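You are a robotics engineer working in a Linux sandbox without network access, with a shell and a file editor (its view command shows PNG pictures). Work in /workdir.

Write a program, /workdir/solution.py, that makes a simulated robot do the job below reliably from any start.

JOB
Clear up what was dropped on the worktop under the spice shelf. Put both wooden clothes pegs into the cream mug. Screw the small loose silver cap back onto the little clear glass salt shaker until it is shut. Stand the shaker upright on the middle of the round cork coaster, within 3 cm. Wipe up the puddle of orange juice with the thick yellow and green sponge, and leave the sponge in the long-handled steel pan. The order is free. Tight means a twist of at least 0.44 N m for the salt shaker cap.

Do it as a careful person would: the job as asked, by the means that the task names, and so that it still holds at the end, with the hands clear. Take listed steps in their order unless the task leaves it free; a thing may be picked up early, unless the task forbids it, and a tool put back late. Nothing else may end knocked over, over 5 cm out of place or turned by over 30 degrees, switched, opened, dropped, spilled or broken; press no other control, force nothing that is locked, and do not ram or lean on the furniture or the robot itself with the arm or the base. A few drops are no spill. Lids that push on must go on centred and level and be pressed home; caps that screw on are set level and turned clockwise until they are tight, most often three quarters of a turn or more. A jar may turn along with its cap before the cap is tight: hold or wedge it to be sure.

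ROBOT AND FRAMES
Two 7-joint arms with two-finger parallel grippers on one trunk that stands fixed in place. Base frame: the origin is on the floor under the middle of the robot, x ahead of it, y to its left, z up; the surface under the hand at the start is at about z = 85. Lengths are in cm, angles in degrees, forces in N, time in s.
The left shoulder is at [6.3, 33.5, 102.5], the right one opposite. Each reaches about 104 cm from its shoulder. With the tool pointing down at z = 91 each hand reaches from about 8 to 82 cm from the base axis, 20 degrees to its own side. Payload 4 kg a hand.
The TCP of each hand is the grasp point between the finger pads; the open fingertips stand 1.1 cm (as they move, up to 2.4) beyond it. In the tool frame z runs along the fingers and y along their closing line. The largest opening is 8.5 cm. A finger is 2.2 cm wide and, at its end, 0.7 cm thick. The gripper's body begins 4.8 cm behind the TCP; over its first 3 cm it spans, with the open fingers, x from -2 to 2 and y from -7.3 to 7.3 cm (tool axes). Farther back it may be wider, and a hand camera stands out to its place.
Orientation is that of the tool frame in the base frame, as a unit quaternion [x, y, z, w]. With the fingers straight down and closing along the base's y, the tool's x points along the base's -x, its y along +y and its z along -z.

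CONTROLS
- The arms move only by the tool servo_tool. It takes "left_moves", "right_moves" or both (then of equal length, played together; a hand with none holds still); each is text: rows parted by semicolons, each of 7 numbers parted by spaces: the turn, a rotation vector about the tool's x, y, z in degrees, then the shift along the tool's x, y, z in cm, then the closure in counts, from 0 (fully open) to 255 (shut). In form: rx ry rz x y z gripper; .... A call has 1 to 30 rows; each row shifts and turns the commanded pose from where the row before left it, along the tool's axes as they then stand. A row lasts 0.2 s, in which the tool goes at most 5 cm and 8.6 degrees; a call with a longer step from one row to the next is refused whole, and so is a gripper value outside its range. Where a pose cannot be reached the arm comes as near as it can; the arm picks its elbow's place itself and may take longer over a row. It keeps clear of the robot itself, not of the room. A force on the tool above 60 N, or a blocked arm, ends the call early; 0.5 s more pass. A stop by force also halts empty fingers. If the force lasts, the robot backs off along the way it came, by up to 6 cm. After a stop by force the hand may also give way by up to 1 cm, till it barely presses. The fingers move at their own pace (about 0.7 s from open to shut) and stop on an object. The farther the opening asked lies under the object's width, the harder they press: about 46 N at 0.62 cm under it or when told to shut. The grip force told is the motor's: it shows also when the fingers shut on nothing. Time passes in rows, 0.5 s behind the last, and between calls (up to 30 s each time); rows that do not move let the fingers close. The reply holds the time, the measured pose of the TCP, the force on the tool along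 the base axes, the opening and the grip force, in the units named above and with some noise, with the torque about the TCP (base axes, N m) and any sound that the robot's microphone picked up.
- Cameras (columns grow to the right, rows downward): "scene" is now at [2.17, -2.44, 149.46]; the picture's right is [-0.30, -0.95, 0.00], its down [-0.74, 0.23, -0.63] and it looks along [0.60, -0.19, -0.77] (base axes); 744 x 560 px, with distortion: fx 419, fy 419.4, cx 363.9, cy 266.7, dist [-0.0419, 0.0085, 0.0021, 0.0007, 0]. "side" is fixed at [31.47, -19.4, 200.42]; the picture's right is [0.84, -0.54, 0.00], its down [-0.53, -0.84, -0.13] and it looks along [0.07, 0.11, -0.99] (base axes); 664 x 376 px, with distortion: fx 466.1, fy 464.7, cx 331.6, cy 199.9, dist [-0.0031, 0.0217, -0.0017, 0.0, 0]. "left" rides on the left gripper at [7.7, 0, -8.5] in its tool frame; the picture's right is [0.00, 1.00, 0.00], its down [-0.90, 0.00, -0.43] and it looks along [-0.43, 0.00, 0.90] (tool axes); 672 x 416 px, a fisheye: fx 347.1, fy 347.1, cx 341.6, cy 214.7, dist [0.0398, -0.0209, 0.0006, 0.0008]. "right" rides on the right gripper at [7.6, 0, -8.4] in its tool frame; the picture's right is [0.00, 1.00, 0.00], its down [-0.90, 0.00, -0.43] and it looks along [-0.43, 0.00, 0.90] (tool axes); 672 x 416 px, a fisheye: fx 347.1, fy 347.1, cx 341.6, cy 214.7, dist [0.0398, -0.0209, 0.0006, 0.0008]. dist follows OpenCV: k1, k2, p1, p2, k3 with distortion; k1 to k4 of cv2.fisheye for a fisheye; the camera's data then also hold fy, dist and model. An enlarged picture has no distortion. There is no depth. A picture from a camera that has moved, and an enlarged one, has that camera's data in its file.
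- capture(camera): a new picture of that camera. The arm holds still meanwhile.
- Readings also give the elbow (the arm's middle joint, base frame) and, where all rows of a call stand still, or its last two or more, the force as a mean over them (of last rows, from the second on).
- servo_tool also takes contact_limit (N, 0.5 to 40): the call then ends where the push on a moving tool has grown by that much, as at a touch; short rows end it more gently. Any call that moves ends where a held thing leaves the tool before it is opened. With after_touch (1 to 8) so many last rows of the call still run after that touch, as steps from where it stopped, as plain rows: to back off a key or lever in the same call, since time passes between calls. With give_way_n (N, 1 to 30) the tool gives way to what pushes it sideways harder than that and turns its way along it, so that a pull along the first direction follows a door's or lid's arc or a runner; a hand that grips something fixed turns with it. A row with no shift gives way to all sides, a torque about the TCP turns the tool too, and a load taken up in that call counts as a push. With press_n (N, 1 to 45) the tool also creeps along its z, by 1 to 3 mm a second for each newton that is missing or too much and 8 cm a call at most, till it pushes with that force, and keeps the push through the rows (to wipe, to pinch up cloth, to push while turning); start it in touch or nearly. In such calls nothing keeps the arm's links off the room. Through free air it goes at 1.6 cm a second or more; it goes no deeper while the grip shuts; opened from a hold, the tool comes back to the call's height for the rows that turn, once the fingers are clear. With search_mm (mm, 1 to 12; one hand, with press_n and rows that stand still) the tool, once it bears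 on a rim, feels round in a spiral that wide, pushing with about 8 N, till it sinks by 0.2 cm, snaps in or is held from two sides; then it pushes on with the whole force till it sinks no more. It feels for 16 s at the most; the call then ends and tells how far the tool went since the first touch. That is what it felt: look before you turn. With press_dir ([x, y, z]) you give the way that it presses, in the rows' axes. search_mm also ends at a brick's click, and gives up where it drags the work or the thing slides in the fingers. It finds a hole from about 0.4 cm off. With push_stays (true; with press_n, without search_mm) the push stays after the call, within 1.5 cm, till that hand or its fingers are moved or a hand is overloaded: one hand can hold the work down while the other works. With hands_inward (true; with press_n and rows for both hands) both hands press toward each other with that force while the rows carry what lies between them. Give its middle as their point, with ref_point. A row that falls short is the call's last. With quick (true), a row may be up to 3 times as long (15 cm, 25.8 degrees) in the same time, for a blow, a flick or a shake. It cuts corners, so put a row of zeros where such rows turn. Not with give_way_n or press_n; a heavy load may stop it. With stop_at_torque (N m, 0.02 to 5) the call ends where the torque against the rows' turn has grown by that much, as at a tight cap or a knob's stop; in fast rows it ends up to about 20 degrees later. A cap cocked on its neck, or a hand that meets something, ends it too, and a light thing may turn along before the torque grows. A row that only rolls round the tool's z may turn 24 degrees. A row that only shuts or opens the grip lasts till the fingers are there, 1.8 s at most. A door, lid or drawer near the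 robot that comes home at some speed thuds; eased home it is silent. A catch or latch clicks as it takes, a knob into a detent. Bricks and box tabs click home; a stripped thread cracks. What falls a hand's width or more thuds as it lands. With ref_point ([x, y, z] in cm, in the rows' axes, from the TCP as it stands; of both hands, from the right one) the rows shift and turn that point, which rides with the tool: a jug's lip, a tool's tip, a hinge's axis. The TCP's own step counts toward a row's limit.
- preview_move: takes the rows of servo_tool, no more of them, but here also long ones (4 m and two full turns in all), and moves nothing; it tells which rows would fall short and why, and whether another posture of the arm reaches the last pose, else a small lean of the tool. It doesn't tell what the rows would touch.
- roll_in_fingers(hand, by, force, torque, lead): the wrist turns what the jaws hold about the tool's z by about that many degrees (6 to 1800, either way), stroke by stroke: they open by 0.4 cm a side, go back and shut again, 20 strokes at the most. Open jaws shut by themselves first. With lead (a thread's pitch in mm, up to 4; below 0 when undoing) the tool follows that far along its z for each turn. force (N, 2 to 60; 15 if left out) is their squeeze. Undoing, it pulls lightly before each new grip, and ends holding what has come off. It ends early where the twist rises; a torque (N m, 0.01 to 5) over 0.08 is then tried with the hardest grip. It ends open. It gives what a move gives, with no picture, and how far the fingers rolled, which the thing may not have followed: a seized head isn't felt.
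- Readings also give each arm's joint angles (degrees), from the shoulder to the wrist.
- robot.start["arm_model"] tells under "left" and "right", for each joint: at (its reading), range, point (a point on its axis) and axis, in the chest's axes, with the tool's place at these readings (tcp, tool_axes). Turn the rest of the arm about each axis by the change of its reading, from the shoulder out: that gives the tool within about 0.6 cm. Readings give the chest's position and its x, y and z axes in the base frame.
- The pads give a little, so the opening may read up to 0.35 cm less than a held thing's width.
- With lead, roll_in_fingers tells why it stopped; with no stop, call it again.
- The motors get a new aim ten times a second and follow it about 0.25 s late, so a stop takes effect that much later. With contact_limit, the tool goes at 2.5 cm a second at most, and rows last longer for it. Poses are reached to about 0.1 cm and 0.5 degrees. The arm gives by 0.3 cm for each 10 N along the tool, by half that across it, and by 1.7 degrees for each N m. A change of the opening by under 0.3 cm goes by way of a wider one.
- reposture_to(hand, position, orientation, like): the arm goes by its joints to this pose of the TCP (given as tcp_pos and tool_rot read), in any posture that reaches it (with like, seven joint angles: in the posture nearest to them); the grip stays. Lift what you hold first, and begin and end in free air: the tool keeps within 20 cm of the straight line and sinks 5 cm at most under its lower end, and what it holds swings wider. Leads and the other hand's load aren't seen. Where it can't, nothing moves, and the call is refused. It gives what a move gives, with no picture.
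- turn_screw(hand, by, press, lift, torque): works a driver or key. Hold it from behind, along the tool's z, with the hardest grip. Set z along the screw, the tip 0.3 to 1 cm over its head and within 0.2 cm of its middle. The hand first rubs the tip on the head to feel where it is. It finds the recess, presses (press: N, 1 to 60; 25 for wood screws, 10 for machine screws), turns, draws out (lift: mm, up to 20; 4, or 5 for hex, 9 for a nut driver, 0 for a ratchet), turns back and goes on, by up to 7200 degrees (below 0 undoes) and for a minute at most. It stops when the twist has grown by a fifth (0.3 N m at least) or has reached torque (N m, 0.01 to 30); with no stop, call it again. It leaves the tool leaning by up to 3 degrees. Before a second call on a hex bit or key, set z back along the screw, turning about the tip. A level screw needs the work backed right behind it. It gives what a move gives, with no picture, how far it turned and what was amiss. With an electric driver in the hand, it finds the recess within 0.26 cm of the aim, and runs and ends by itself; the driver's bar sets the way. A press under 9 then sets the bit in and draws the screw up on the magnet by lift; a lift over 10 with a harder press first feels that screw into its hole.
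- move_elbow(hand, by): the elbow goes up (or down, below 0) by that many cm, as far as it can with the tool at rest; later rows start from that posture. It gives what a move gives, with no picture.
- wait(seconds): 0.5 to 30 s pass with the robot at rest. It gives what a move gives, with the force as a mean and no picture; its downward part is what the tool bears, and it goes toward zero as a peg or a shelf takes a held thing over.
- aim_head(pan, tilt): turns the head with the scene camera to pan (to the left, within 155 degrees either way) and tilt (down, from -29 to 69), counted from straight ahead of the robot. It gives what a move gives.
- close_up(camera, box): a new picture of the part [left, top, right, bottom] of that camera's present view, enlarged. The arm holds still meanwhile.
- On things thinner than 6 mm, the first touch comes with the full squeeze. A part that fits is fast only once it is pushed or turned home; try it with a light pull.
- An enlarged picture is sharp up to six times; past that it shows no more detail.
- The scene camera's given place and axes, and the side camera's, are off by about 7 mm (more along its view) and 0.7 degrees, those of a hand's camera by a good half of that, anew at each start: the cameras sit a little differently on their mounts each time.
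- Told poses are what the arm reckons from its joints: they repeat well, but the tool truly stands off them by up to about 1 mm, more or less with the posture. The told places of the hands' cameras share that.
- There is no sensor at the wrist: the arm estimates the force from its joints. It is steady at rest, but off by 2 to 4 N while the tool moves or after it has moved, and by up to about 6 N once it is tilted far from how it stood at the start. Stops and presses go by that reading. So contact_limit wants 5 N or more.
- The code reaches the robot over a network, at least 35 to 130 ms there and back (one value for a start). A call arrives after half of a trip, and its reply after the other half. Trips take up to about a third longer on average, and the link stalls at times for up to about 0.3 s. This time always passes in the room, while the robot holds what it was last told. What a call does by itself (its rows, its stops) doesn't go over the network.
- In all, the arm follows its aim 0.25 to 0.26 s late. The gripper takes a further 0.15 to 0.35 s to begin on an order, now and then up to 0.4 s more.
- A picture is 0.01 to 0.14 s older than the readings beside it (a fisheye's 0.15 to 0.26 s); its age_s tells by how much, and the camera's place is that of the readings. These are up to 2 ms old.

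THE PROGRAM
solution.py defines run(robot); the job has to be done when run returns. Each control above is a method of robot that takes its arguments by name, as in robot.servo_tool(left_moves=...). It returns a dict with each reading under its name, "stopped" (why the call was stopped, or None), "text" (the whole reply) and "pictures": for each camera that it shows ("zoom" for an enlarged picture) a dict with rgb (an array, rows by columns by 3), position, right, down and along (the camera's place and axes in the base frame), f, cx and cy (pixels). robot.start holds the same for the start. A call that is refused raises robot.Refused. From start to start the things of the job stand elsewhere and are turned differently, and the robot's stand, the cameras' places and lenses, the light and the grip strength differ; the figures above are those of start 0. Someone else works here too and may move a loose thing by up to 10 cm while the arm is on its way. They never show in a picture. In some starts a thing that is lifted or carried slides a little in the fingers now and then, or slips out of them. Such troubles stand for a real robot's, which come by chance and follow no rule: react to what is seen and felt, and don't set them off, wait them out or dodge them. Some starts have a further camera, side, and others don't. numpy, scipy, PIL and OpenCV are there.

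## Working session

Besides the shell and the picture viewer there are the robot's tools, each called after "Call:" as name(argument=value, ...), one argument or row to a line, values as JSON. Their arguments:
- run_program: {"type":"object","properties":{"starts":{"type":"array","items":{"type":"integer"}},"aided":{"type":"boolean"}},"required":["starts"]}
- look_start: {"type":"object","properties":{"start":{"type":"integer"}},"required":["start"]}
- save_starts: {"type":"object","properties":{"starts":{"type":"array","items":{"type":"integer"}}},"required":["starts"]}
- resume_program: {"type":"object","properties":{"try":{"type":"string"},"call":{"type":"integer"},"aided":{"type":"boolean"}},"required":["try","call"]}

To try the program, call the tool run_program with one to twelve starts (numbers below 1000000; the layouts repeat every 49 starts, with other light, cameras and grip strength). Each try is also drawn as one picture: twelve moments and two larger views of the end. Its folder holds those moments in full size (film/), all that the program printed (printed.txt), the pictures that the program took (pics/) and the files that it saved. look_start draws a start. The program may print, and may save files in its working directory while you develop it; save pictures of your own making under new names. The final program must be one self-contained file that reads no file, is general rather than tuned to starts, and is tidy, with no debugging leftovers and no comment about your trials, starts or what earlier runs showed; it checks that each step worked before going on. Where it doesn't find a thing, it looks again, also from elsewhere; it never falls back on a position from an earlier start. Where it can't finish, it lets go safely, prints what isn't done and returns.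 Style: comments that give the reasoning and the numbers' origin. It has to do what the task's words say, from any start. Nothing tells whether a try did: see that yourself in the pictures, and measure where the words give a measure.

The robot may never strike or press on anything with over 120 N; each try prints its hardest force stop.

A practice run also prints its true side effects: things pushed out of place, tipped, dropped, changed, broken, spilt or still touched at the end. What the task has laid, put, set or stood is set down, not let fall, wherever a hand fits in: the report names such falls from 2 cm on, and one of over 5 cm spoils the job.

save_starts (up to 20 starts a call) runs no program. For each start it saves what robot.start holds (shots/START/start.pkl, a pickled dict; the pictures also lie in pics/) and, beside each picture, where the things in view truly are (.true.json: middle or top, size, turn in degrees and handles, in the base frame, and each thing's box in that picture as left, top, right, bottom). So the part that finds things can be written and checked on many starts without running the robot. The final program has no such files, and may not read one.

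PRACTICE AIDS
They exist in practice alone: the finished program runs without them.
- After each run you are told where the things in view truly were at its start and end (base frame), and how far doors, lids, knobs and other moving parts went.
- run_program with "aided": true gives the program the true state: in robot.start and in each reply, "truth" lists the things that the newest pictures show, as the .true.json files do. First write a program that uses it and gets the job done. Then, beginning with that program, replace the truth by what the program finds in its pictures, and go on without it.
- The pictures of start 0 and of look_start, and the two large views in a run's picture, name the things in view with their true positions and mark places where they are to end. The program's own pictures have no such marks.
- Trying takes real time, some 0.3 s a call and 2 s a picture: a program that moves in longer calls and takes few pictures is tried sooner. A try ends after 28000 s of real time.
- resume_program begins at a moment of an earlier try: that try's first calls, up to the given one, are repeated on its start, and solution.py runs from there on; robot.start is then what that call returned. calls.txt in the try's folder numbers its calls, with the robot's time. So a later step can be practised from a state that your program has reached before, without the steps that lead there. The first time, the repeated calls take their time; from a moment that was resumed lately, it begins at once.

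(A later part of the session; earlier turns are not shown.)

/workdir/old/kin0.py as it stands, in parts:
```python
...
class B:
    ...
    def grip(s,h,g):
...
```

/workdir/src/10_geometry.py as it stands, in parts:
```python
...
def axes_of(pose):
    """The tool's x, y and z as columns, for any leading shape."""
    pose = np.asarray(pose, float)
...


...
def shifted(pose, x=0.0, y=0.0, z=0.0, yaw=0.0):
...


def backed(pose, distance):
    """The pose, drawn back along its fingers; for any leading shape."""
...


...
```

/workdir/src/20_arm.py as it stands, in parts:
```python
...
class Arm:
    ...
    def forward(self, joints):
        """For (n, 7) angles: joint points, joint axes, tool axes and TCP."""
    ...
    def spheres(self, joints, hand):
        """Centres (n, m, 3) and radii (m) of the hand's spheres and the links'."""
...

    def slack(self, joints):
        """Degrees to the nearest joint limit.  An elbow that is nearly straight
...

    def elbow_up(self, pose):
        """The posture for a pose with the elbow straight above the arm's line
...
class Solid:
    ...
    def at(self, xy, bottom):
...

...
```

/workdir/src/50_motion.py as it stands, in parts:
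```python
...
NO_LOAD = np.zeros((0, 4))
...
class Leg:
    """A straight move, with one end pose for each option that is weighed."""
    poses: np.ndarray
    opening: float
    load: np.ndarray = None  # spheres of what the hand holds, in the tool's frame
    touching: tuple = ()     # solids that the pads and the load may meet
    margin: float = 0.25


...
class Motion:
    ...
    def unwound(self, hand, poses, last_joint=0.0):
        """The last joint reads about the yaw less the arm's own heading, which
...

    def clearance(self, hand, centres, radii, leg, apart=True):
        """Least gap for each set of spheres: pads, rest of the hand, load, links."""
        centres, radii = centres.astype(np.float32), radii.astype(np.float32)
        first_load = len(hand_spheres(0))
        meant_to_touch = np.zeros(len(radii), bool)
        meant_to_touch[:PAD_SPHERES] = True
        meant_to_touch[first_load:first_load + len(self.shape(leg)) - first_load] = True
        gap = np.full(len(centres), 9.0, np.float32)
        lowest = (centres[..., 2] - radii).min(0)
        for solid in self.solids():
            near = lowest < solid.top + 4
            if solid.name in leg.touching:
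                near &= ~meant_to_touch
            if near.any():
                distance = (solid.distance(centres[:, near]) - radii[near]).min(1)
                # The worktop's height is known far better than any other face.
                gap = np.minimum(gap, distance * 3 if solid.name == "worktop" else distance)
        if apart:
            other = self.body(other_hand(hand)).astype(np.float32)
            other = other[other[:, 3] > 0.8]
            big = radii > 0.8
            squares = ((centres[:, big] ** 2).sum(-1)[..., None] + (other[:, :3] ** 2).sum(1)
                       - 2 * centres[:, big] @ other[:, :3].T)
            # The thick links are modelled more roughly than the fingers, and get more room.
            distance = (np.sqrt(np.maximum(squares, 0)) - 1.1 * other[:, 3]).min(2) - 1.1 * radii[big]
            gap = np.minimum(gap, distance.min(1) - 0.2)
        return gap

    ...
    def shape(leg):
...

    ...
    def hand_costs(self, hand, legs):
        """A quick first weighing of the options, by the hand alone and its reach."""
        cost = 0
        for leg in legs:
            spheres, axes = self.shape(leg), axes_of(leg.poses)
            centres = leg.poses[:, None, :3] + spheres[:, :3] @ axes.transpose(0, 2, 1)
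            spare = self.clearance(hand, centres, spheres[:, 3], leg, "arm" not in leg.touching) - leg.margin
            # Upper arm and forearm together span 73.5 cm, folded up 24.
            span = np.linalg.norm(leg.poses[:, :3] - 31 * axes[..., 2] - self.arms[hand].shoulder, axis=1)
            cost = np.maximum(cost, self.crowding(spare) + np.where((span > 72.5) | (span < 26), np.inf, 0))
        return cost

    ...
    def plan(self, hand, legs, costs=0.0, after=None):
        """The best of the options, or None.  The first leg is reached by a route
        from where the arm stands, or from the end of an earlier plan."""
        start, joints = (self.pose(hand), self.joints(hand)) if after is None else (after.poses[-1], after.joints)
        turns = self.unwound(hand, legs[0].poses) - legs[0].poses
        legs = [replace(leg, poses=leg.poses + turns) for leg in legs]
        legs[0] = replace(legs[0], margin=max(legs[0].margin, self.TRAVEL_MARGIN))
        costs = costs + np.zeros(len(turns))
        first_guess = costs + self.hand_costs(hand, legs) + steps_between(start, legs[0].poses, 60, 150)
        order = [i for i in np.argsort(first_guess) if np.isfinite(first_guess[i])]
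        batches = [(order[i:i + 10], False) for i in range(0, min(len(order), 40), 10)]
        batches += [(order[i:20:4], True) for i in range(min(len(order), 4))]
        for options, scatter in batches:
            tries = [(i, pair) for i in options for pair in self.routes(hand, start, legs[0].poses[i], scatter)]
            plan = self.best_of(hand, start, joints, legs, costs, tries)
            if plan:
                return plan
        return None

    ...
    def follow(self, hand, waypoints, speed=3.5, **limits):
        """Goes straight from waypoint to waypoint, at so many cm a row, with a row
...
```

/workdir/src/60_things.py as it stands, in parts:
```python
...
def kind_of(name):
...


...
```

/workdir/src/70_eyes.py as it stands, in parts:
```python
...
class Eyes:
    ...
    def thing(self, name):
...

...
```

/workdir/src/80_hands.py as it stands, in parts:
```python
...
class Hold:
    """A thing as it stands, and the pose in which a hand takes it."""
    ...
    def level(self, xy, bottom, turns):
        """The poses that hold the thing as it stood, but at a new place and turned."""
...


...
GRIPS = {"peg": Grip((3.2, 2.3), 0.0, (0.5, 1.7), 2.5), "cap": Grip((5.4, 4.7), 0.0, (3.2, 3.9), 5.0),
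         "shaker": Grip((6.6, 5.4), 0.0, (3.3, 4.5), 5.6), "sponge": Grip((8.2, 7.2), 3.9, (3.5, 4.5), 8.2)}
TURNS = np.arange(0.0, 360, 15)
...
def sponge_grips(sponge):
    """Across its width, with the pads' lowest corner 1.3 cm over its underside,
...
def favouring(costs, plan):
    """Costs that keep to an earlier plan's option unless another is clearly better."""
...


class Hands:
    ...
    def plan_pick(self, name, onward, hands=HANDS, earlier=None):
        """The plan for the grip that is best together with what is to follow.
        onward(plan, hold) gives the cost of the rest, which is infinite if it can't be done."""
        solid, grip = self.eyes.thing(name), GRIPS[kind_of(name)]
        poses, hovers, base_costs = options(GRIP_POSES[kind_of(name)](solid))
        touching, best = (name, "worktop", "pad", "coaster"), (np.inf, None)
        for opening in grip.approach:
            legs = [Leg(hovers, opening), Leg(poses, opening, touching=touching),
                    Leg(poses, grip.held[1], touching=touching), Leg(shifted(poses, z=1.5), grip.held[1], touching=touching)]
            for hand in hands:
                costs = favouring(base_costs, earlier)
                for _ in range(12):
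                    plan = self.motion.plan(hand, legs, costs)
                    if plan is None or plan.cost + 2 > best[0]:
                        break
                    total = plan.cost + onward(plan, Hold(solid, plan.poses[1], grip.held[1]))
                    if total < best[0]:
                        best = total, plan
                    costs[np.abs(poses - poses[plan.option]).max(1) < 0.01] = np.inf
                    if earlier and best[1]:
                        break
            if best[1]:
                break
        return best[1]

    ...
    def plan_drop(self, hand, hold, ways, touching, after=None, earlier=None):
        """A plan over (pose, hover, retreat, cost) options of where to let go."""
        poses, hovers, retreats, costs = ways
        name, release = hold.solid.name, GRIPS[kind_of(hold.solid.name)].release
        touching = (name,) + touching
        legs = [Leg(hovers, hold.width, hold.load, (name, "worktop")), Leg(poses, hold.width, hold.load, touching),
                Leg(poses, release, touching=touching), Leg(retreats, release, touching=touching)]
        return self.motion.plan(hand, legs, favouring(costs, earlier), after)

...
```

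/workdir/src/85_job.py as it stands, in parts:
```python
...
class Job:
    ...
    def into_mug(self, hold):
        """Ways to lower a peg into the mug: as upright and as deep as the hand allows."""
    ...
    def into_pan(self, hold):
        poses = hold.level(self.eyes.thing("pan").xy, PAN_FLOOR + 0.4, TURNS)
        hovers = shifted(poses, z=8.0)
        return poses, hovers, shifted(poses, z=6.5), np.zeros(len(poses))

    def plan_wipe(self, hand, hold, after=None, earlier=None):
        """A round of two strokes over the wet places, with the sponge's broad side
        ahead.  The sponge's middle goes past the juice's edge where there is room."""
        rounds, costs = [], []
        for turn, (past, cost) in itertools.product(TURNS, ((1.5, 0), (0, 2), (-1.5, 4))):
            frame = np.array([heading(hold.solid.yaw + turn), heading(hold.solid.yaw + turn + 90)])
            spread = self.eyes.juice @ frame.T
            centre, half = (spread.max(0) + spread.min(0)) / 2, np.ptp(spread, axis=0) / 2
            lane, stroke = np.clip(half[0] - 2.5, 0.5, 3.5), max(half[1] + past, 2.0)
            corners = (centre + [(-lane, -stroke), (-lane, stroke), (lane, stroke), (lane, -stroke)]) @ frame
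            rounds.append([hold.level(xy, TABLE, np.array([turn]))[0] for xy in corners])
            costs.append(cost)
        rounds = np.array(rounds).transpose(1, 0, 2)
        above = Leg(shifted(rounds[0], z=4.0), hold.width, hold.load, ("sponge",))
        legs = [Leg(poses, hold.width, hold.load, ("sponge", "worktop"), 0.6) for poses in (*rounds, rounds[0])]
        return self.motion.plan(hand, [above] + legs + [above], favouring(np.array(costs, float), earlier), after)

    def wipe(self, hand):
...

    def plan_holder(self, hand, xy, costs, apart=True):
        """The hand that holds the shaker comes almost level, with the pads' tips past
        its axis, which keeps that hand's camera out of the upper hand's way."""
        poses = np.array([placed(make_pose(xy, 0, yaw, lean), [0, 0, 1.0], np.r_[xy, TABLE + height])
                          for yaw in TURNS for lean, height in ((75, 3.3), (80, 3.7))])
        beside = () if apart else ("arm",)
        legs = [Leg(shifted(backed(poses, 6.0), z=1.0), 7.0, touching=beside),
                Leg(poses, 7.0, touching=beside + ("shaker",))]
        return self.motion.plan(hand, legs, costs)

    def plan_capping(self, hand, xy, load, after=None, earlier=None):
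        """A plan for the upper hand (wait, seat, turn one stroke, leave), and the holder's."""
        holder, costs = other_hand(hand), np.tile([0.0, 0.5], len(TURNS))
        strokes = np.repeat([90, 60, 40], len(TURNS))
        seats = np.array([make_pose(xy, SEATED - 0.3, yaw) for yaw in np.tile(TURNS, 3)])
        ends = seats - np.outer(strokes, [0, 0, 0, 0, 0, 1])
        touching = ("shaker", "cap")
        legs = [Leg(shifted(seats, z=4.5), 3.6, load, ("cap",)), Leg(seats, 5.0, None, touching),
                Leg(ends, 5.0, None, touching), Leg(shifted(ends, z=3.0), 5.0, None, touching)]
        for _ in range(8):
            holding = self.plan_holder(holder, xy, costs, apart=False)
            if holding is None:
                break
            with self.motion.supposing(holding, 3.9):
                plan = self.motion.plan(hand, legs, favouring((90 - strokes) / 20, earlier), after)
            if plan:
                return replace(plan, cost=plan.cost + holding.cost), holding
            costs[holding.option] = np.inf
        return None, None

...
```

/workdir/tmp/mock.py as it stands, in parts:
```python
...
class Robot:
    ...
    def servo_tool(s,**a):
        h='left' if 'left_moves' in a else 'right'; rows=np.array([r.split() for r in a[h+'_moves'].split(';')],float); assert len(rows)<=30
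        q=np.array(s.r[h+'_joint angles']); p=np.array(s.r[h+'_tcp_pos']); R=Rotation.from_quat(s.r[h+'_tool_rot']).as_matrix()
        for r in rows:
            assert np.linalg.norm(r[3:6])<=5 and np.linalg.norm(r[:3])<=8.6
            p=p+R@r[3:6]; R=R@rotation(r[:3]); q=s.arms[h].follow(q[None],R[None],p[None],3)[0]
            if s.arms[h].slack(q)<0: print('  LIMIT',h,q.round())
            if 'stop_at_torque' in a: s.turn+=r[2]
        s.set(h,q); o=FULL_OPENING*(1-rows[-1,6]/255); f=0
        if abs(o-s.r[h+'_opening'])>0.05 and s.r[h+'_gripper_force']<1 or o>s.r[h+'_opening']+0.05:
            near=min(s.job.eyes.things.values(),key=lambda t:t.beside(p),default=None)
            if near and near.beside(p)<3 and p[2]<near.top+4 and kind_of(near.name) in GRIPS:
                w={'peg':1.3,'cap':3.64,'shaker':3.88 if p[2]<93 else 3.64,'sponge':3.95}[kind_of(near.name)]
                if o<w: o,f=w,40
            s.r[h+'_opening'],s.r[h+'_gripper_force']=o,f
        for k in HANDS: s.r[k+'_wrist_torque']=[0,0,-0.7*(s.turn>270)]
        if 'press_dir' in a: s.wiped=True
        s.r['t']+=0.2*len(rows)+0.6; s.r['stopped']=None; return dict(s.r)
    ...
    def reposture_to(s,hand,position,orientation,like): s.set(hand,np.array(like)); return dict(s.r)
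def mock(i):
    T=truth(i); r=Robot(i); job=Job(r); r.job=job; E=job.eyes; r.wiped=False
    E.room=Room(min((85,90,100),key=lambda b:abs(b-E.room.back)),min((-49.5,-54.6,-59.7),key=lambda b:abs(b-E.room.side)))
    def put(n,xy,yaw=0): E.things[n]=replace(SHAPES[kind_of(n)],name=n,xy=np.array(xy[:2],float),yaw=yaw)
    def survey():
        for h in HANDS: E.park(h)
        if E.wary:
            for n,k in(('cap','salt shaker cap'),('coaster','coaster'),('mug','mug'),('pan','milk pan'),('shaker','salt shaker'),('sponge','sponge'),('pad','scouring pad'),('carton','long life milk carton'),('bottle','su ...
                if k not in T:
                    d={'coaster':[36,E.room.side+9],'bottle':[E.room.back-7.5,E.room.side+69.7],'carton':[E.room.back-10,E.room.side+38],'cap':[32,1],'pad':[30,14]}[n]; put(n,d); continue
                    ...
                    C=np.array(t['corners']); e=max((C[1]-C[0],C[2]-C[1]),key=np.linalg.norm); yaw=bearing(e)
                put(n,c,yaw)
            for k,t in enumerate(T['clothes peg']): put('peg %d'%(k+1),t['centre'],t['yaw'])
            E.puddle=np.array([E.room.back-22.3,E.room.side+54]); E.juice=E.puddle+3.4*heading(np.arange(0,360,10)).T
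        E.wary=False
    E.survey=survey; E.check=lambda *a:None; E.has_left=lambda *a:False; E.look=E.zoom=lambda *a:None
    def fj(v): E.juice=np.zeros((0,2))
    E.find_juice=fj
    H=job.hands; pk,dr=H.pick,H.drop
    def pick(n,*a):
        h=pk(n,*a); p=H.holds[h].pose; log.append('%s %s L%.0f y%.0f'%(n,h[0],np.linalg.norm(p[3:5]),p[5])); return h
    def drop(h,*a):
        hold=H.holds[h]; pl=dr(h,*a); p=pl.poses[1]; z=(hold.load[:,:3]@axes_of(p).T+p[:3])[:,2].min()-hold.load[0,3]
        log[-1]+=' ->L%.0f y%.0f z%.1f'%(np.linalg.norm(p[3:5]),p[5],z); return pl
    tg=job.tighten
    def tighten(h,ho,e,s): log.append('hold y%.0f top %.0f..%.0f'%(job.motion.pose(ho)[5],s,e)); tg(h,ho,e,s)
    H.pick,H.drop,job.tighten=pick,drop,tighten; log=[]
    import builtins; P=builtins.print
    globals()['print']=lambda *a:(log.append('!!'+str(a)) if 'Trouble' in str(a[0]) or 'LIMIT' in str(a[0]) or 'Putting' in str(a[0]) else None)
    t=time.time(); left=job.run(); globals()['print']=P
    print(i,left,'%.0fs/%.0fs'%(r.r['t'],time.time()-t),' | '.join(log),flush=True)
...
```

View /workdir/runs/010_start0/film.png

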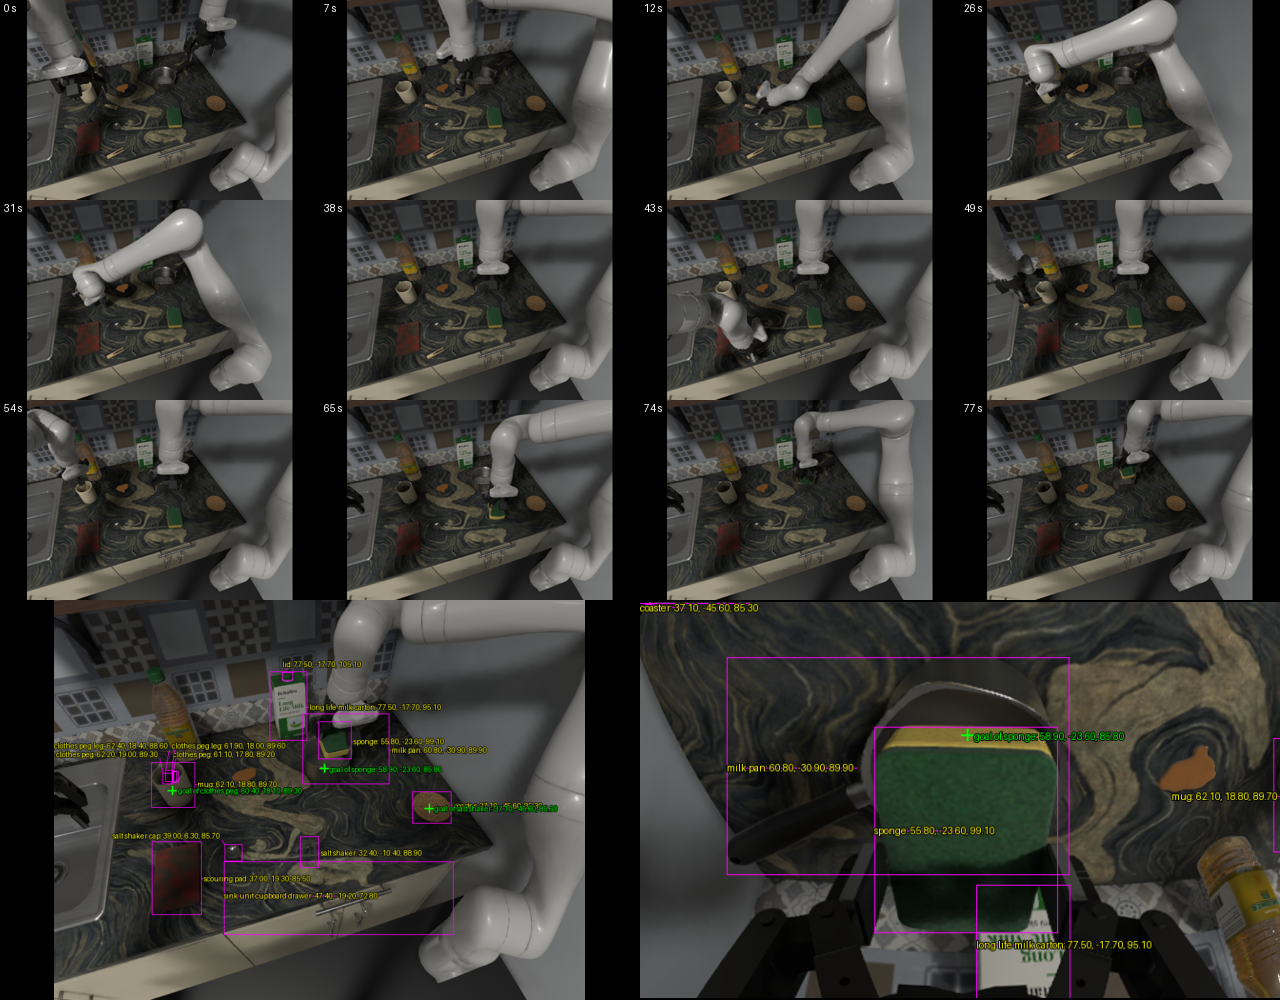

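```bash
cd /workdir && python3 - <<'EOF'
s=open('/workdir/src/50_motion.py').read()
s=s.replace('''    touching: tuple = ()     # solids that the pads and the load may meet
''','''    touching: tuple = ()     # solids that the pads and the load may meet
    ignoring: tuple = ()     # solids, or the other "arm", that will be elsewhere by then
''')
s=s.replace("def clearance(self, hand, centres, radii, leg, apart=True):","def clearance(self, hand, centres, radii, leg):")
s=s.replace("            if near.any():\n","            if near.any() and solid.name not in leg.ignoring:\n")
s=s.replace("        if apart:\n",'        if "arm" not in leg.ignoring:\n')
s=s.replace(', leg, "arm" not in leg.touching)',', leg)')
s=s.replace('''legs[0],
                                  "arm" not in legs[0].touching)[0]''','legs[0])[0]')
open('/workdir/src/50_motion.py','w').write(s)

s=open('/workdir/src/80_hands.py').read()
s=s.replace('''                    Leg(poses, grip.held[1], touching=touching), Leg(shifted(poses, z=1.5), grip.held[1], touching=touching)]
''','''                    *(Leg(shifted(poses, z=z), grip.held[1], None, touching, (name,)) for z in (0, 1.5))]
''')
s=s.replace('''        name, release = hold.solid.name, GRIPS[kind_of(hold.solid.name)].release
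        touching = (name,) + touching
        legs = [Leg(hovers, hold.width, hold.load, (name, "worktop")), Leg(poses, hold.width, hold.load, touching),
                Leg(poses, release, touching=touching), Leg(retreats, release, touching=touching)]
''','''        taken, release = (hold.solid.name,), GRIPS[kind_of(hold.solid.name)].release
        legs = [Leg(hovers, hold.width, hold.load, ("worktop",), taken), Leg(poses, hold.width, hold.load, touching, taken),
                Leg(poses, release, None, touching, taken), Leg(retreats, release, None, touching, taken)]
''')
open('/workdir/src/80_hands.py','w').write(s)

s=open('/workdir/src/85_job.py').read()
s=s.replace('''        poses = hold.level(self.eyes.thing("pan").xy, PAN_FLOOR + 0.4, TURNS)
        hovers = shifted(poses, z=8.0)
        return poses, hovers, shifted(poses, z=6.5), np.zeros(len(poses))
''','''        """Ways to lay the sponge in the pan: as low as the open fingers' knuckles clear its rim."""
        gaps = (0.4, 0.9, 1.4)
        poses = np.vstack([hold.level(self.eyes.thing("pan").xy, PAN_FLOOR + gap, TURNS) for gap in gaps])
        return poses, shifted(poses, z=7.8), shifted(poses, z=6.0), 4 * np.repeat(gaps, len(TURNS))
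''')
s=s.replace('''        above = Leg(shifted(rounds[0], z=4.0), hold.width, hold.load, ("sponge",))
        legs = [Leg(poses, hold.width, hold.load, ("sponge", "worktop"), 0.6) for poses in (*rounds, rounds[0])]
        return self.motion.plan(hand, [above] + legs + [above], favouring(np.array(costs, float), earlier), after)
''','''        above = shifted(rounds[0], z=4.0)
        legs = [Leg(poses, hold.width, hold.load, ("worktop",), ("sponge",), 0.6) for poses in (above, *rounds, rounds[0], above)]
        return self.motion.plan(hand, legs, favouring(np.array(costs, float), earlier), after)
''')
s=s.replace('''        beside = () if apart else ("arm",)
        legs = [Leg(shifted(backed(poses, 6.0), z=1.0), 7.0, touching=beside),
                Leg(poses, 7.0, touching=beside + ("shaker",))]
''','''        legs = [Leg(shifted(backed(poses, 6.0), z=1.0), 7.0, None, (), ignoring), Leg(poses, 7.0, None, ("shaker",), ignoring)]
''')
s=s.replace("def plan_holder(self, hand, xy, costs, apart=True):","def plan_holder(self, hand, xy, costs, ignoring=()):")
s=s.replace('self.plan_holder(holder, xy, costs, apart=False)','self.plan_holder(holder, xy, costs, ("arm", "cap"))')
s=s.replace('''        touching = ("shaker", "cap")
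        legs = [Leg(shifted(seats, z=4.5), 3.6, load, ("cap",)), Leg(seats, 5.0, None, touching),
                Leg(ends, 5.0, None, touching), Leg(shifted(ends, z=3.0), 5.0, None, touching)]
''','''        legs = [Leg(shifted(seats, z=4.5), 3.6, load, ("worktop",), ("cap",))]
        legs += [Leg(poses, 5.0, None, ("shaker",), ("cap",)) for poses in (seats, ends, shifted(ends, z=3.0))]
''')
open('/workdir/src/85_job.py','w').write(s)
s=open('/workdir/tmp/mock.py').read()
s=s.replace("import builtins; P=builtins.print\n    globals()['print']=","import builtins,lib; P=builtins.print\n    lib.print=")
s=s.replace("globals()['print']=P","lib.print=P").replace("if s.arms[h].slack(q)<0: print('  LIMIT',h,q.round())","if s.arms[h].slack(q)<0: sys.modules['lib'].print('  LIMIT',h,q.round())")
open('/workdir/tmp/mock.py','w').write(s)
EOF
cd tmp && export OMP_NUM_THREADS=1 OPENBLAS_NUM_THREADS=1; (timeout 550 python3 mock.py 0 1 2 3 > m1.txt 2>&1 &  timeout 550 python3 mock.py 4 10 16 26 > m2.txt 2>&1; wait); cat m1.txt m2.txt | cut -c1-600
```

```text
0 [] 256s/75s peg 1 r L30 y103 ->L30 y195 z86.7 | peg 2 l L45 y57 ->L30 y135 z87.5 | sponge r L15 y166 ->L15 y1 z86.5 | cap l L0 y-75 | hold y120 top -210..-250 | shaker r L40 y-60 ->L40 y-105 z85.6
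1 ['wipe up the juice and leave the sponge in the pan'] 188s/146s peg 1 l L30 y-43 ->L30 y-165 z87.5 | peg 2 l L45 y-119 ->L30 y-165 z87.5 | !!('Trouble: no hand has a way to take the sponge.',) | cap l L0 y30 | hold y105 top 120..80 | shaker l L60 y-90 ->L60 y-105 z85.6 | !!('Trouble: no hand has a way to take the sponge.',) | !!('Trouble: no hand has a way to take the sponge.',) | !!('Trouble: no hand has a way to take the sponge.',) | !!('Trouble: no hand has a way to take the sponge.',)
2 ['wipe up the juice and leave the sponge in the pan'] 201s/157s peg 1 l L30 y-35 ->L45 y-150 z88.7 | peg 2 l L30 y-14 ->L45 y-150 z88.7 | !!('Trouble: no hand has a way to take the sponge.',) | cap l L0 y-90 | hold y120 top -210..-250 | shaker l L40 y-105 ->L40 y-75 z85.6 | !!('Trouble: no hand has a way to take the sponge.',) | !!('Trouble: no hand has a way to take the sponge.',) | !!('Trouble: no hand has a way to take the sponge.',) | !!('Trouble: no hand has a way to take the sponge.',)
3 [] 249s/70s peg 1 r L15 y-46 ->L45 y-105 z88.7 | peg 2 l L45 y-65 ->L15 y-135 z86.7 | sponge r L15 y103 ->L15 y-2 z86.5 | cap l L0 y30 | hold y150 top -180..-240 | shaker r L40 y135 ->L40 y150 z85.6
4 ['wipe up the juice and leave the sponge in the pan'] 197s/168s peg 1 r L45 y100 ->L15 y210 z86.7 | peg 2 r L45 y73 ->L30 y180 z87.5 | !!('Trouble: no hand has a way to take the sponge.',) | cap l L0 y45 | hold y105 top 120..80 | shaker l L40 y15 ->L40 y-60 z85.6 | !!('Trouble: no hand has a way to take the sponge.',) | !!('Trouble: no hand has a way to take the sponge.',) | !!('Trouble: no hand has a way to take the sponge.',) | !!('Trouble: no hand has a way to take the sponge.',)
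10 ['put the peg 1 into the mug', 'put the peg 2 into the mug', 'wipe up the juice and leave the sponge in the pan'] 146s/207s !!('Trouble: no hand has a way to take the peg 1.',) | !!('Trouble: no hand has a way to take the peg 2.',) | !!('Trouble: no hand has a way to take the sponge.',) | cap l L0 y-30 | hold y135 top -210..-250 | shaker l L60 y-105 ->L60 y-90 z85.6 | !!('Trouble: no hand has a way to take the peg 1.',) | !!('Trouble: no hand has a way to take the peg 2.',) | !!('Trouble: no hand has a way to take the sponge.',) | !!('Trouble: no hand has a way to take the peg 1.',) | !!('T
16 ['screw the cap onto the shaker'] 134s/71s peg 1 r L45 y71 ->L30 y195 z87.5 | peg 2 r L30 y32 ->L30 y195 z87.5 | sponge r L15 y-76 ->L15 y-16 z86.5 | !!('Trouble: there is no room to work on the shaker with both hands.',) | !!('Trouble: there is no room to work on the shaker with both hands.',) | !!('Trouble: there is no room to work on the shaker with both hands.',) | !!('Trouble: there is no room to work on the shaker with both hands.',) | !!('Trouble: there is no room to work on the shaker with both hands.',)
```

```bash
cd /workdir && ls -la src && cat tmp/m1.txt tmp/m2.txt | cut -c1-200; grep -n "ignoring" src/*.py | cut -c1-170
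```

```text
total 124
drwxr-xr-x 2 agent agent  4096 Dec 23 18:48 .
drwxr-xr-x 9 agent agent  4096 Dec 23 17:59 ..
-rw-r--r-- 1 agent agent  3023 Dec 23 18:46 10_geometry.py
-rw-r--r-- 1 agent agent  7939 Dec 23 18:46 20_arm.py
-rw-r--r-- 1 agent agent  7714 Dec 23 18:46 30_view.py
-rw-r--r-- 1 agent agent  2859 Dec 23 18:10 40_room.py
-rw-r--r-- 1 agent agent  4343 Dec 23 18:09 45_calibrate.py
-rw-r--r-- 1 agent agent 15163 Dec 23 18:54 50_motion.py
-rw-r--r-- 1 agent agent  8938 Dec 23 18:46 60_things.py
-rw-r--r-- 1 agent agent  4697 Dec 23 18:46 65_glass.py
-rw-r--r-- 1 agent agent 15275 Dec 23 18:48 70_eyes.py
-rw-r--r-- 1 agent agent 11564 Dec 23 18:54 80_hands.py
-rw-r--r-- 1 agent agent 19088 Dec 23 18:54 85_job.py
0 [] 256s/75s peg 1 r L30 y103 ->L30 y195 z86.7 | peg 2 l L45 y57 ->L30 y135 z87.5 | sponge r L15 y166 ->L15 y1 z86.5 | cap l L0 y-75 | hold y120 top -210..-250 | shaker r L40 y-60 ->L40 y-105 z85.6
1 ['wipe up the juice and leave the sponge in the pan'] 188s/146s peg 1 l L30 y-43 ->L30 y-165 z87.5 | peg 2 l L45 y-119 ->L30 y-165 z87.5 | !!('Trouble: no hand has a way to take the sponge.',) | cap
2 ['wipe up the juice and leave the sponge in the pan'] 201s/157s peg 1 l L30 y-35 ->L45 y-150 z88.7 | peg 2 l L30 y-14 ->L45 y-150 z88.7 | !!('Trouble: no hand has a way to take the sponge.',) | cap 
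3 [] 249s/70s peg 1 r L15 y-46 ->L45 y-105 z88.7 | peg 2 l L45 y-65 ->L15 y-135 z86.7 | sponge r L15 y103 ->L15 y-2 z86.5 | cap l L0 y30 | hold y150 top -180..-240 | shaker r L40 y135 ->L40 y150 z85.6
4 ['wipe up the juice and leave the sponge in the pan'] 197s/168s peg 1 r L45 y100 ->L15 y210 z86.7 | peg 2 r L45 y73 ->L30 y180 z87.5 | !!('Trouble: no hand has a way to take the sponge.',) | cap l L
10 ['put the peg 1 into the mug', 'put the peg 2 into the mug', 'wipe up the juice and leave the sponge in the pan'] 146s/207s !!('Trouble: no hand has a way to take the peg 1.',) | !!('Trouble: no ha
16 ['screw the cap onto the shaker'] 134s/71s peg 1 r L45 y71 ->L30 y195 z87.5 | peg 2 r L30 y32 ->L30 y195 z87.5 | sponge r L15 y-76 ->L15 y-16 z86.5 | !!('Trouble: there is no room to work on the sh
src/50_motion.py:22:    ignoring: tuple = ()     # solids, or the other "arm", that will be elsewhere by then
src/50_motion.py:117:            if near.any() and solid.name not in leg.ignoring:
src/50_motion.py:121:        if "arm" not in leg.ignoring:
src/85_job.py:123:    def plan_holder(self, hand, xy, costs, ignoring=()):
src/85_job.py:128:        legs = [Leg(shifted(backed(poses, 6.0), z=1.0), 7.0, None, (), ignoring), Leg(poses, 7.0, None, ("shaker",), ignoring)]
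```

```bash
cd /workdir/tmp && python3 - <<'EOF'
s=open('mock.py').read()
s=s.replace("def mock(i):\n","def setup(i):\n").replace("    H=job.hands; pk,dr=H.pick,H.drop\n","    return job,r\ndef mock(i):\n    job,r=setup(i)\n    H=job.hands; pk,dr=H.pick,H.drop\n")
open('mock.py','w').write(s)
EOF
cat > diag.py <<'EOF'
from mock import *
def why(M,hand,centres,radii,leg):
    full=M.solids; S=full(); best=(9,'')
    for s in S:
        M.solids=lambda:[s]; g=M.clearance(hand,centres,radii,replace(leg,ignoring=leg.ignoring+('arm',))).min()
        if g<best[0]: best=(g,s.name)
    M.solids=lambda:[]; g=M.clearance(hand,centres,radii,leg).min()
    if g<best[0]: best=(g,'arm')
    M.solids=full; return best
def explain(M,hand,legs,which=None):
    """each option's legs played from the ideal posture at the first pose"""
    A=M.arms[hand]; turns=M.unwound(hand,legs[0].poses)-legs[0].poses
    for i in which if which is not None else range(len(turns)):
        P=[l.poses[i]+turns[i] for l in legs]; out='%3d yaw %4.0f lean %s z %.1f:'%(i,P[1][5],P[1][3:5].round(),P[1][2]); q=A.elbow_up(P[0])
        for k,(l,p) in enumerate(zip(legs,P)):
            q=A.follow(q[None],axes_of(p)[None],p[None,:3],6)[0]; c,r=A.spheres(q[None],M.shape(l)); g,n=why(M,hand,c,r,l); m=max(l.margin,1.0 if k==0 else 0)
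            e=np.linalg.norm(A.forward(q[None])[3][0]-p[:3])
            if g<m or A.slack(q)<4 or e>0.3: out+=' leg%d %s %.1f slack %.0f err %.1f q %s'%(k,n,g,A.slack(q),e,q.round()); break
        else: out+=' OK'
        print(out)
def spy(M):
    calls=[]; P=M.plan
    def plan(hand,legs,costs=0.0,after=None):
        r=P(hand,legs,costs,after); calls.append((hand,legs,r)); return r
    M.plan=plan; return calls
EOF
cat > t21.py <<'EOF'
from diag import *
for i in (1,4):
    job,r=setup(i); job.eyes.survey(); M=job.motion; E=job.eyes; print(i,E.room,[(s.name,s.xy.round()) for s in E.things.values()])
    for n in('peg 1','peg 2'): del E.things[n]
    sp=E.things['sponge']; calls=spy(M)
    for k in (4,6):
        pose=list(sponge_grips(sp))[k][0]; hold=Hold(sp,pose,4.5)
        pl=job.hands.plan_drop('right',hold,job.into_pan(hold),()); print('pan',pl and pl.cost)
        if not pl: explain(M,'right',calls[-1][1],[j+24 for j in range(24) if calls[-1][1][0].poses[j][3]>10])
        pl=job.plan_wipe('right',hold); print('wipe',pl and pl.cost)
        if not pl: explain(M,'right',calls[-1][1],[j for j in range(0,72,3) if calls[-1][1][0].poses[j][3]>10])
EOF
export OMP_NUM_THREADS=1; python3 t21.py | cut -c1-220
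```

```text
1 Room(back=90, side=-54.6) [('cap', array([37., 10.])), ('coaster', array([ 44., -44.])), ('mug', array([69., 21.])), ('pan', array([ 74., -28.])), ('shaker', array([44., 10.])), ('sponge', array([ 58., -23.])), ('pad',
pan None
 36 yaw  -61 lean [ 15. -26.] z 90.1: leg0 carton -0.7 slack 38 err 0.0 q [ 18.  49.   0.  50.  30.  76. -85.]
 37 yaw  -46 lean [ 21. -21.] z 90.1: leg0 carton 0.7 slack 51 err 0.0 q [ 16.  43.   0.  63.  30.  63. -73.]
 38 yaw  -31 lean [ 26. -15.] z 90.1: leg2 pan -0.1 slack 66 err 0.0 q [ 15.  43.   3.  78.  30.  40. -64.]
 39 yaw  -16 lean [29. -8.] z 90.1: leg2 pan -0.1 slack 61 err 0.0 q [ 12.  40.   3.  84.  22.  30. -42.]
 40 yaw   -1 lean [30. -0.] z 90.1: leg2 pan -0.1 slack 58 err 0.0 q [  6.  39.   1.  87.   6.  25. -11.]
 41 yaw   14 lean [29.  7.] z 90.1: leg2 handle -0.7 slack 59 err 0.0 q [ -0.  39.  -2.  86. -12.  26.  23.]
 42 yaw   29 lean [26. 15.] z 90.1: leg1 handle -0.4 slack 63 err 0.0 q [ -5.  41.  -3.  82. -25.  33.  51.]
 43 yaw   44 lean [21. 21.] z 90.1: leg1 handle -0.8 slack 64 err 0.0 q [ -8.  44.  -2.  76. -31.  44.  70.]
 44 yaw   59 lean [15. 26.] z 90.1: leg0 shelf 1.0 slack 47 err 0.0 q [ -8.  45.   0.  59. -30.  67.  78.]
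wipe 1.2555302652227807
pan None
 35 yaw  -76 lean [ 11. -44.] z 89.9: leg0 carton -1.8 slack 24 err 0.0 q [  24.   61.    0.   36.   44.   92. -101.]
 36 yaw  -61 lean [ 22. -39.] z 89.9: leg0 carton -0.2 slack 44 err 0.0 q [  24.   50.    0.   59.   47.   73. -100.]
 37 yaw  -46 lean [ 32. -32.] z 89.9: leg1 pan -0.2 slack 65 err 0.0 q [  24.   48.    3.   80.   56.   49. -105.]
 38 yaw  -31 lean [ 39. -23.] z 89.9: leg1 pan -0.2 slack 53 err 0.0 q [  23.   42.    6.   92.   66.   32. -104.]
 39 yaw  -16 lean [ 43. -12.] z 89.9: leg1 pan -0.2 slack 45 err 0.0 q [  26.   39.   18.  100.   78.   10. -105.]
 40 yaw   -1 lean [45. -0.] z 89.9: leg1 pan -0.2 slack 41 err 0.0 q [ 19.  38.  19. 104.  42.  -7. -53.]
 41 yaw   14 lean [44. 11.] z 89.9: leg1 pan -0.2 slack 43 err 0.0 q [-16.  40. -22. 102. -23.  -4.  42.]
 42 yaw   29 lean [39. 22.] z 89.9: leg1 pan -0.2 slack 48 err 0.0 q [-15.  41. -12.  97. -73.  19. 104.]
 43 yaw   44 lean [32. 32.] z 89.9: leg1 handle -1.4 slack 57 err 0.0 q [-15.  44.  -5.  88. -62.  38. 104.]
 44 yaw   59 lean [23. 39.] z 89.9: leg1 handle -1.2 slack 62 err 0.0 q [-16.  50.  -2.  75. -54.  55. 106.]
 45 yaw   74 lean [12. 43.] z 89.9: leg0 wall -1.0 slack 38 err 0.0 q [-15.  53.  -0.  52. -46.  79. 101.]
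wipe 1.255621617491
4 Room(back=90, side=-54.6) [('cap', array([38., 10.])), ('coaster', array([ 33., -29.])), ('mug', array([54., 21.])), ('pan', array([ 68., -41.])), ('shaker', array([46., 10.])), ('sponge', array([ 52., -20.])), ('pad',
pan None
 33 yaw  -57 lean [ 17. -25.] z 90.1: leg2 pan -0.1 slack 61 err 0.0 q [  7.  40.   2.  84.  35.  46. -85.]
 34 yaw  -42 lean [ 22. -20.] z 90.1: leg2 pan -0.1 slack 53 err 0.0 q [  5.  36.   4.  92.  34.  34. -69.]
 35 yaw  -27 lean [ 27. -13.] z 90.1: leg2 pan -0.1 slack 48 err 0.0 q [  1.  34.   4.  97.  25.  24. -46.]
 36 yaw  -12 lean [29. -6.] z 90.1: leg2 pan -0.1 slack 46 err 0.0 q [ -6.  33.   1.  99.   6.  18. -10.]
 37 yaw    3 lean [30.  2.] z 90.1: leg2 pan -0.1 slack 47 err 0.0 q [-14.  33.  -3.  98. -17.  20.  29.]
 38 yaw   18 lean [28.  9.] z 90.1: leg2 pan -0.1 slack 50 err 0.0 q [-19.  35.  -4.  95. -31.  28.  59.]
 39 yaw   33 lean [25. 17.] z 90.1: leg0 wall -1.3 slack 63 err 0.0 q [-20.  33.  -0.  82. -31.  50.  70.]
 40 yaw   48 lean [20. 22.] z 90.1: leg0 wall -4.5 slack 55 err 0.0 q [-22.  37.  -0.  74. -32.  62.  84.]
 41 yaw   63 lean [13. 27.] z 90.1: leg0 wall -6.8 slack 43 err 0.0 q [-23.  43.  -0.  63. -31.  74.  95.]
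wipe 1.256349027932417
pan None
 32 yaw  -72 lean [ 14. -43.] z 89.9: leg1 pan -0.2 slack 56 err 0.0 q [  15.   48.    2.   80.   52.   61. -115.]
 33 yaw  -57 lean [ 25. -38.] z 89.9: leg1 pan -0.2 slack 52 err 0.0 q [  14.   42.    3.   93.   62.   46. -114.]
 34 yaw  -42 lean [ 34. -30.] z 89.9: leg1 pan -0.2 slack 41 err 0.0 q [  13.   37.    7.  104.   77.   30. -117.]
 35 yaw  -27 lean [ 40. -20.] z 89.9: leg1 pan -0.2 slack 33 err 0.0 q [  11.   34.   12.  112.  110.   15. -135.]
 36 yaw  -12 lean [44. -9.] z 89.9: leg1 pan -0.2 slack 29 err 0.0 q [ 31.  42.  54. 116.  61. -29. -80.]
 37 yaw    3 lean [45.  3.] z 89.9: leg1 pan -0.2 slack 32 err 0.0 q [-31.  35. -24. 113.   0.  -9.  20.]
 38 yaw   18 lean [43. 14.] z 89.9: leg0 wall 0.4 slack 41 err 0.0 q [-21.  27.  -0. 104. -68.  29.  96.]
 39 yaw   33 lean [38. 25.] z 89.9: leg0 wall -5.0 slack 50 err 0.0 q [-26.  32.   0.  95. 120. -45. -79.]
 40 yaw   48 lean [30. 34.] z 89.9: leg0 wall -9.5 slack 57 err 0.0 q [-29.  38.  -0.  83. -53.  60. 105.]
 41 yaw   63 lean [20. 40.] z 89.9: leg0 wall -12.8 slack 41 err 0.0 q [-29.  45.  -0.  68. -47.  76. 109.]
wipe 1.2569550619337377
```

```bash
cd /workdir && sed -i 's/gaps = (0.4, 0.9, 1.4)/gaps = (0.4, 0.9, 1.4, 1.9)/' src/85_job.py && cd tmp && cat > t21.py <<'EOF'
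from diag import *
job,r=setup(10); job.eyes.survey(); M=job.motion; E=job.eyes; print(E.room,[(s.name,s.xy.round(),s.yaw) for s in E.things.values()])
calls=spy(M)
for n,h in(('peg 1','left'),('peg 2','right')):
    pl=job.hands.plan_pick(n,lambda p,h:0,[h]); print(n,h,pl and (pl.cost,pl.poses[1]))
    explain(M,h,calls[-1][1],range(0,96,12))
    if pl:
        hold=Hold(E.things[n],pl.poses[1],1.7); p2=job.hands.plan_drop(h,hold,job.into_mug(hold),(),after=pl); print(p2 and p2.cost)
        explain(M,h,calls[-1][1],range(2,1152,48))
job,r=setup(16); job.eyes.survey(); M=job.motion; E=job.eyes; print(E.room,[(s.name,s.xy.round(),s.yaw) for s in E.things.values()])
calls=spy(M)
for n in('peg 1','peg 2','sponge'): del E.things[n]
xy=np.array([42.,-12]); E.things['shaker']=E.things['shaker'].at(xy,85)
job.plan_capping('right',xy,NO_LOAD)
explain(M,'left',calls[0][1],range(0,48,2)); print([(c[0],c[2] and (c[2].option,round(c[2].cost,1))) for c in calls])
EOF
export OMP_NUM_THREADS=1; python3 t21.py | cut -c1-320
```

```text
Room(back=85, side=-59.7) [('cap', array([39.,  1.]), 0), ('coaster', array([ 47., -51.]), 0), ('mug', array([54., 12.]), 12.0), ('pan', array([ 67., -48.]), 39.0), ('shaker', array([ 27., -26.]), 0), ('sponge', array([ 34., -11.]), 167.0534904843631), ('pad', array([37., 14.]), -2.0), ('carton', array([ 75., -22.]), 0
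peg 1 left None
  0 yaw  142 lean [-35.  28.] z 87.7: leg0 bottle 0.7 slack -182 err 5.8 q [ 156.  286. -268.  110. -223. -299.   42.]
 12 yaw  142 lean [-24.  18.] z 87.8: leg0 worktop -40.1 slack -159 err 62.9 q [ -20.  124.   28. -147.  -62.  202. -219.]
 24 yaw  142 lean [-12.   9.] z 87.8: leg0 handle -0.7 slack 12 err 16.1 q [  23.   50.    0.   55.    4.   89. -163.]
 36 yaw  142 lean [0. 0.] z 87.6: leg0 bottle -2.0 slack 6 err 0.0 q [  19.   63.    0.   18.    0.   99. -161.]
 48 yaw  -38 lean [ 35. -28.] z 87.7: leg0 mug 1.0 slack 32 err 0.0 q [  3.  28.  -0. 113.  90. -24. -63.]
 60 yaw  -38 lean [ 24. -18.] z 87.8: leg1 handle -1.4 slack 50 err 0.0 q [  9.  38.  -3.  95. -30.  24.  53.]
 72 yaw  -38 lean [12. -9.] z 87.8: leg0 shelf 0.8 slack 61 err 0.0 q [13. 37. -0. 74. -7. 56. 28.]
 84 yaw  -38 lean [0. 0.] z 87.6: leg0 bottle -1.9 slack 33 err 0.0 q [17. 51. -0. 45.  0. 84. 21.]
peg 2 right None
  0 yaw  -66 lean [ 18. -41.] z 87.7: leg1 carton 0.0 slack 43 err 0.0 q [  32.   57.    1.   62.   46.   74. -116.]
 12 yaw  -66 lean [ 12. -27.] z 87.8: leg1 carton -0.4 slack 48 err 0.0 q [  26.   53.    1.   61.   32.   69. -104.]
 24 yaw  -66 lean [  6. -14.] z 87.8: leg0 carton -0.2 slack 38 err 0.0 q [ 20.  48.   0.  52.  15.  79. -88.]
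 36 yaw  -66 lean [0. 0.] z 87.6: leg0 carton -2.8 slack 33 err 0.0 q [ 11.  51.  -0.  45.   0.  84. -77.]
 48 yaw  114 lean [-18.  41.] z 87.7: leg0 shaker 3.2 slack -1 err 39.4 q [ -1.  34.  34. 112. -36.  87. 176.]
 60 yaw  114 lean [-12.  27.] z 87.8: leg0 brackets -5.1 slack 8 err 3.4 q [ -8.  67.   7.  20. -31. 108. 119.]
 72 yaw  114 lean [-6. 14.] z 87.8: leg0 brackets -4.7 slack 7 err 0.0 q [ -2.  64.   0.  19. -14. 103. 113.]
 84 yaw  114 lean [0. 0.] z 87.6: leg0 carton -4.1 slack 27 err 0.0 q [  6.  54.   0.  39.   0.  87. 108.]
Room(back=90, side=-59.7) [('cap', array([44.,  2.]), 0), ('coaster', array([ 39., -19.]), 0), ('mug', array([68., 13.]), 159.0), ('pan', array([ 64., -41.]), -21.0), ('shaker', array([ 60., -22.]), 0), ('sponge', array([ 52., -17.]), 103.5704343851615), ('pad', array([42., 15.]), -2.0), ('carton', array([ 80., -22.]),
  0 yaw   -0 lean [75.  0.] z 88.6: leg0 trunk -10.9 slack 18 err 0.0 q [  91.   52.    0.  106.   84.   76. -157.]
  2 yaw   15 lean [72. 19.] z 88.6: leg0 trunk -9.5 slack 31 err 0.0 q [  89.   58.    0.   85. -110.  -86.   35.]
  4 yaw   30 lean [65. 37.] z 88.6: leg0 trunk -6.7 slack 17 err 0.0 q [  86.   67.    0.   61. -118. -100.   46.]
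  6 yaw   45 lean [53. 53.] z 88.6: leg0 trunk -4.4 slack -1 err 0.0 q [  82.   82.    0.   26.   61.  118. -120.]
  8 yaw   60 lean [38. 65.] z 88.6: leg0 trunk -3.0 slack -23 err 6.0 q [  79.   97.   -0.  -11.   70.  137. -103.]
 10 yaw   75 lean [19. 72.] z 88.6: leg0 trunk 8.1 slack -475 err 71.7 q [-572. -263. -246. -463. -525. -252. -621.]
 12 yaw   90 lean [ 0. 75.] z 88.6: leg0 trunk 3.6 slack -227 err 23.2 q [-124.  -17. -186. -215. -173. -336. -252.]
 14 yaw  105 lean [-19.  72.] z 88.6: leg0  9.0 slack -119 err 120.7 q [ 248.   38.   31.   14.   14. -236.   60.]
 16 yaw  120 lean [-37.  65.] z 88.6: leg0 shaker -1.7 slack -336 err 7.7 q [ 166.  264. -258.  109. -382.    7. -511.]
 18 yaw -225 lean [-53.  53.] z 88.6: leg0 worktop -40.9 slack -384 err 53.2 q [ 559. -145. -480.  105.   83. -216.  388.]
 20 yaw -210 lean [-65.  37.] z 88.6: leg0 shaker 1.0 slack -368 err 23.7 q [ 233.  -95.  401. -356.  -38. -182. -349.]
 22 yaw -195 lean [-72.  19.] z 88.6: leg0  9.0 slack -397 err 108.2 q [-318. -127.  119. -353.  447. -514. -152.]
 24 yaw -180 lean [-75.   0.] z 88.6: leg0 worktop -1.8 slack -439 err 23.1 q [  51.  106.  297. -427. -349.  185.  152.]
 26 yaw -165 lean [-72. -19.] z 88.6: leg0 worktop -4.7 slack 1 err 13.4 q [ 17.  79. -13.  39. -30. 116. 133.]
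 28 yaw -150 lean [-65. -38.] z 88.6: leg0 bottle -1.0 slack -6 err 0.0 q [ 21.  86.  -0.  15. -64. 123. 114.]
 30 yaw -135 lean [-53. -53.] z 88.6: leg0 mug -1.4 slack 15 err 0.0 q [ 17.  69.  -0.  57. -61. 102. 133.]
 32 yaw -120 lean [-38. -65.] z 88.6: leg0 handle 0.4 slack 29 err 0.0 q [ 14.  60.  -0.  82. -68.  88. 143.]
 34 yaw -105 lean [-19. -72.] z 88.6: OK
 36 yaw  -90 lean [ -0. -75.] z 88.6: leg1 shaker 2.1 slack 3 err 0.0 q [  19.   53.   -3.  118. -108.   70.  172.]
 38 yaw  -75 lean [ 19. -72.] z 88.6: leg0 shaker 4.1 slack 0 err 0.0 q [  20.   48.   -0.  138. -126.   78. -175.]
 40 yaw  -60 lean [ 38. -65.] z 88.6: leg0 shaker 4.1 slack -4 err 0.0 q [ 36.  52.  -0. 149.  23. -94.   8.]
 42 yaw  -45 lean [ 53. -53.] z 88.6: leg0 shaker 4.1 slack -5 err 0.0 q [ 62.  52.   0. 150. 164.  96. 174.]
 44 yaw  -30 lean [ 65. -38.] z 88.6: leg0 trunk -5.3 slack 2 err 0.0 q [ 81.  49.   0. 140. 131.  80. 173.]
 46 yaw  -15 lean [ 72. -19.] z 88.6: leg0 trunk -9.7 slack 2 err 0.0 q [  89.   49.    0.  124.  104.   73. -173.]
[('left', (np.int64(34), np.float64(1.2))), ('right', (np.int64(66), np.float64(4.3)))]
```

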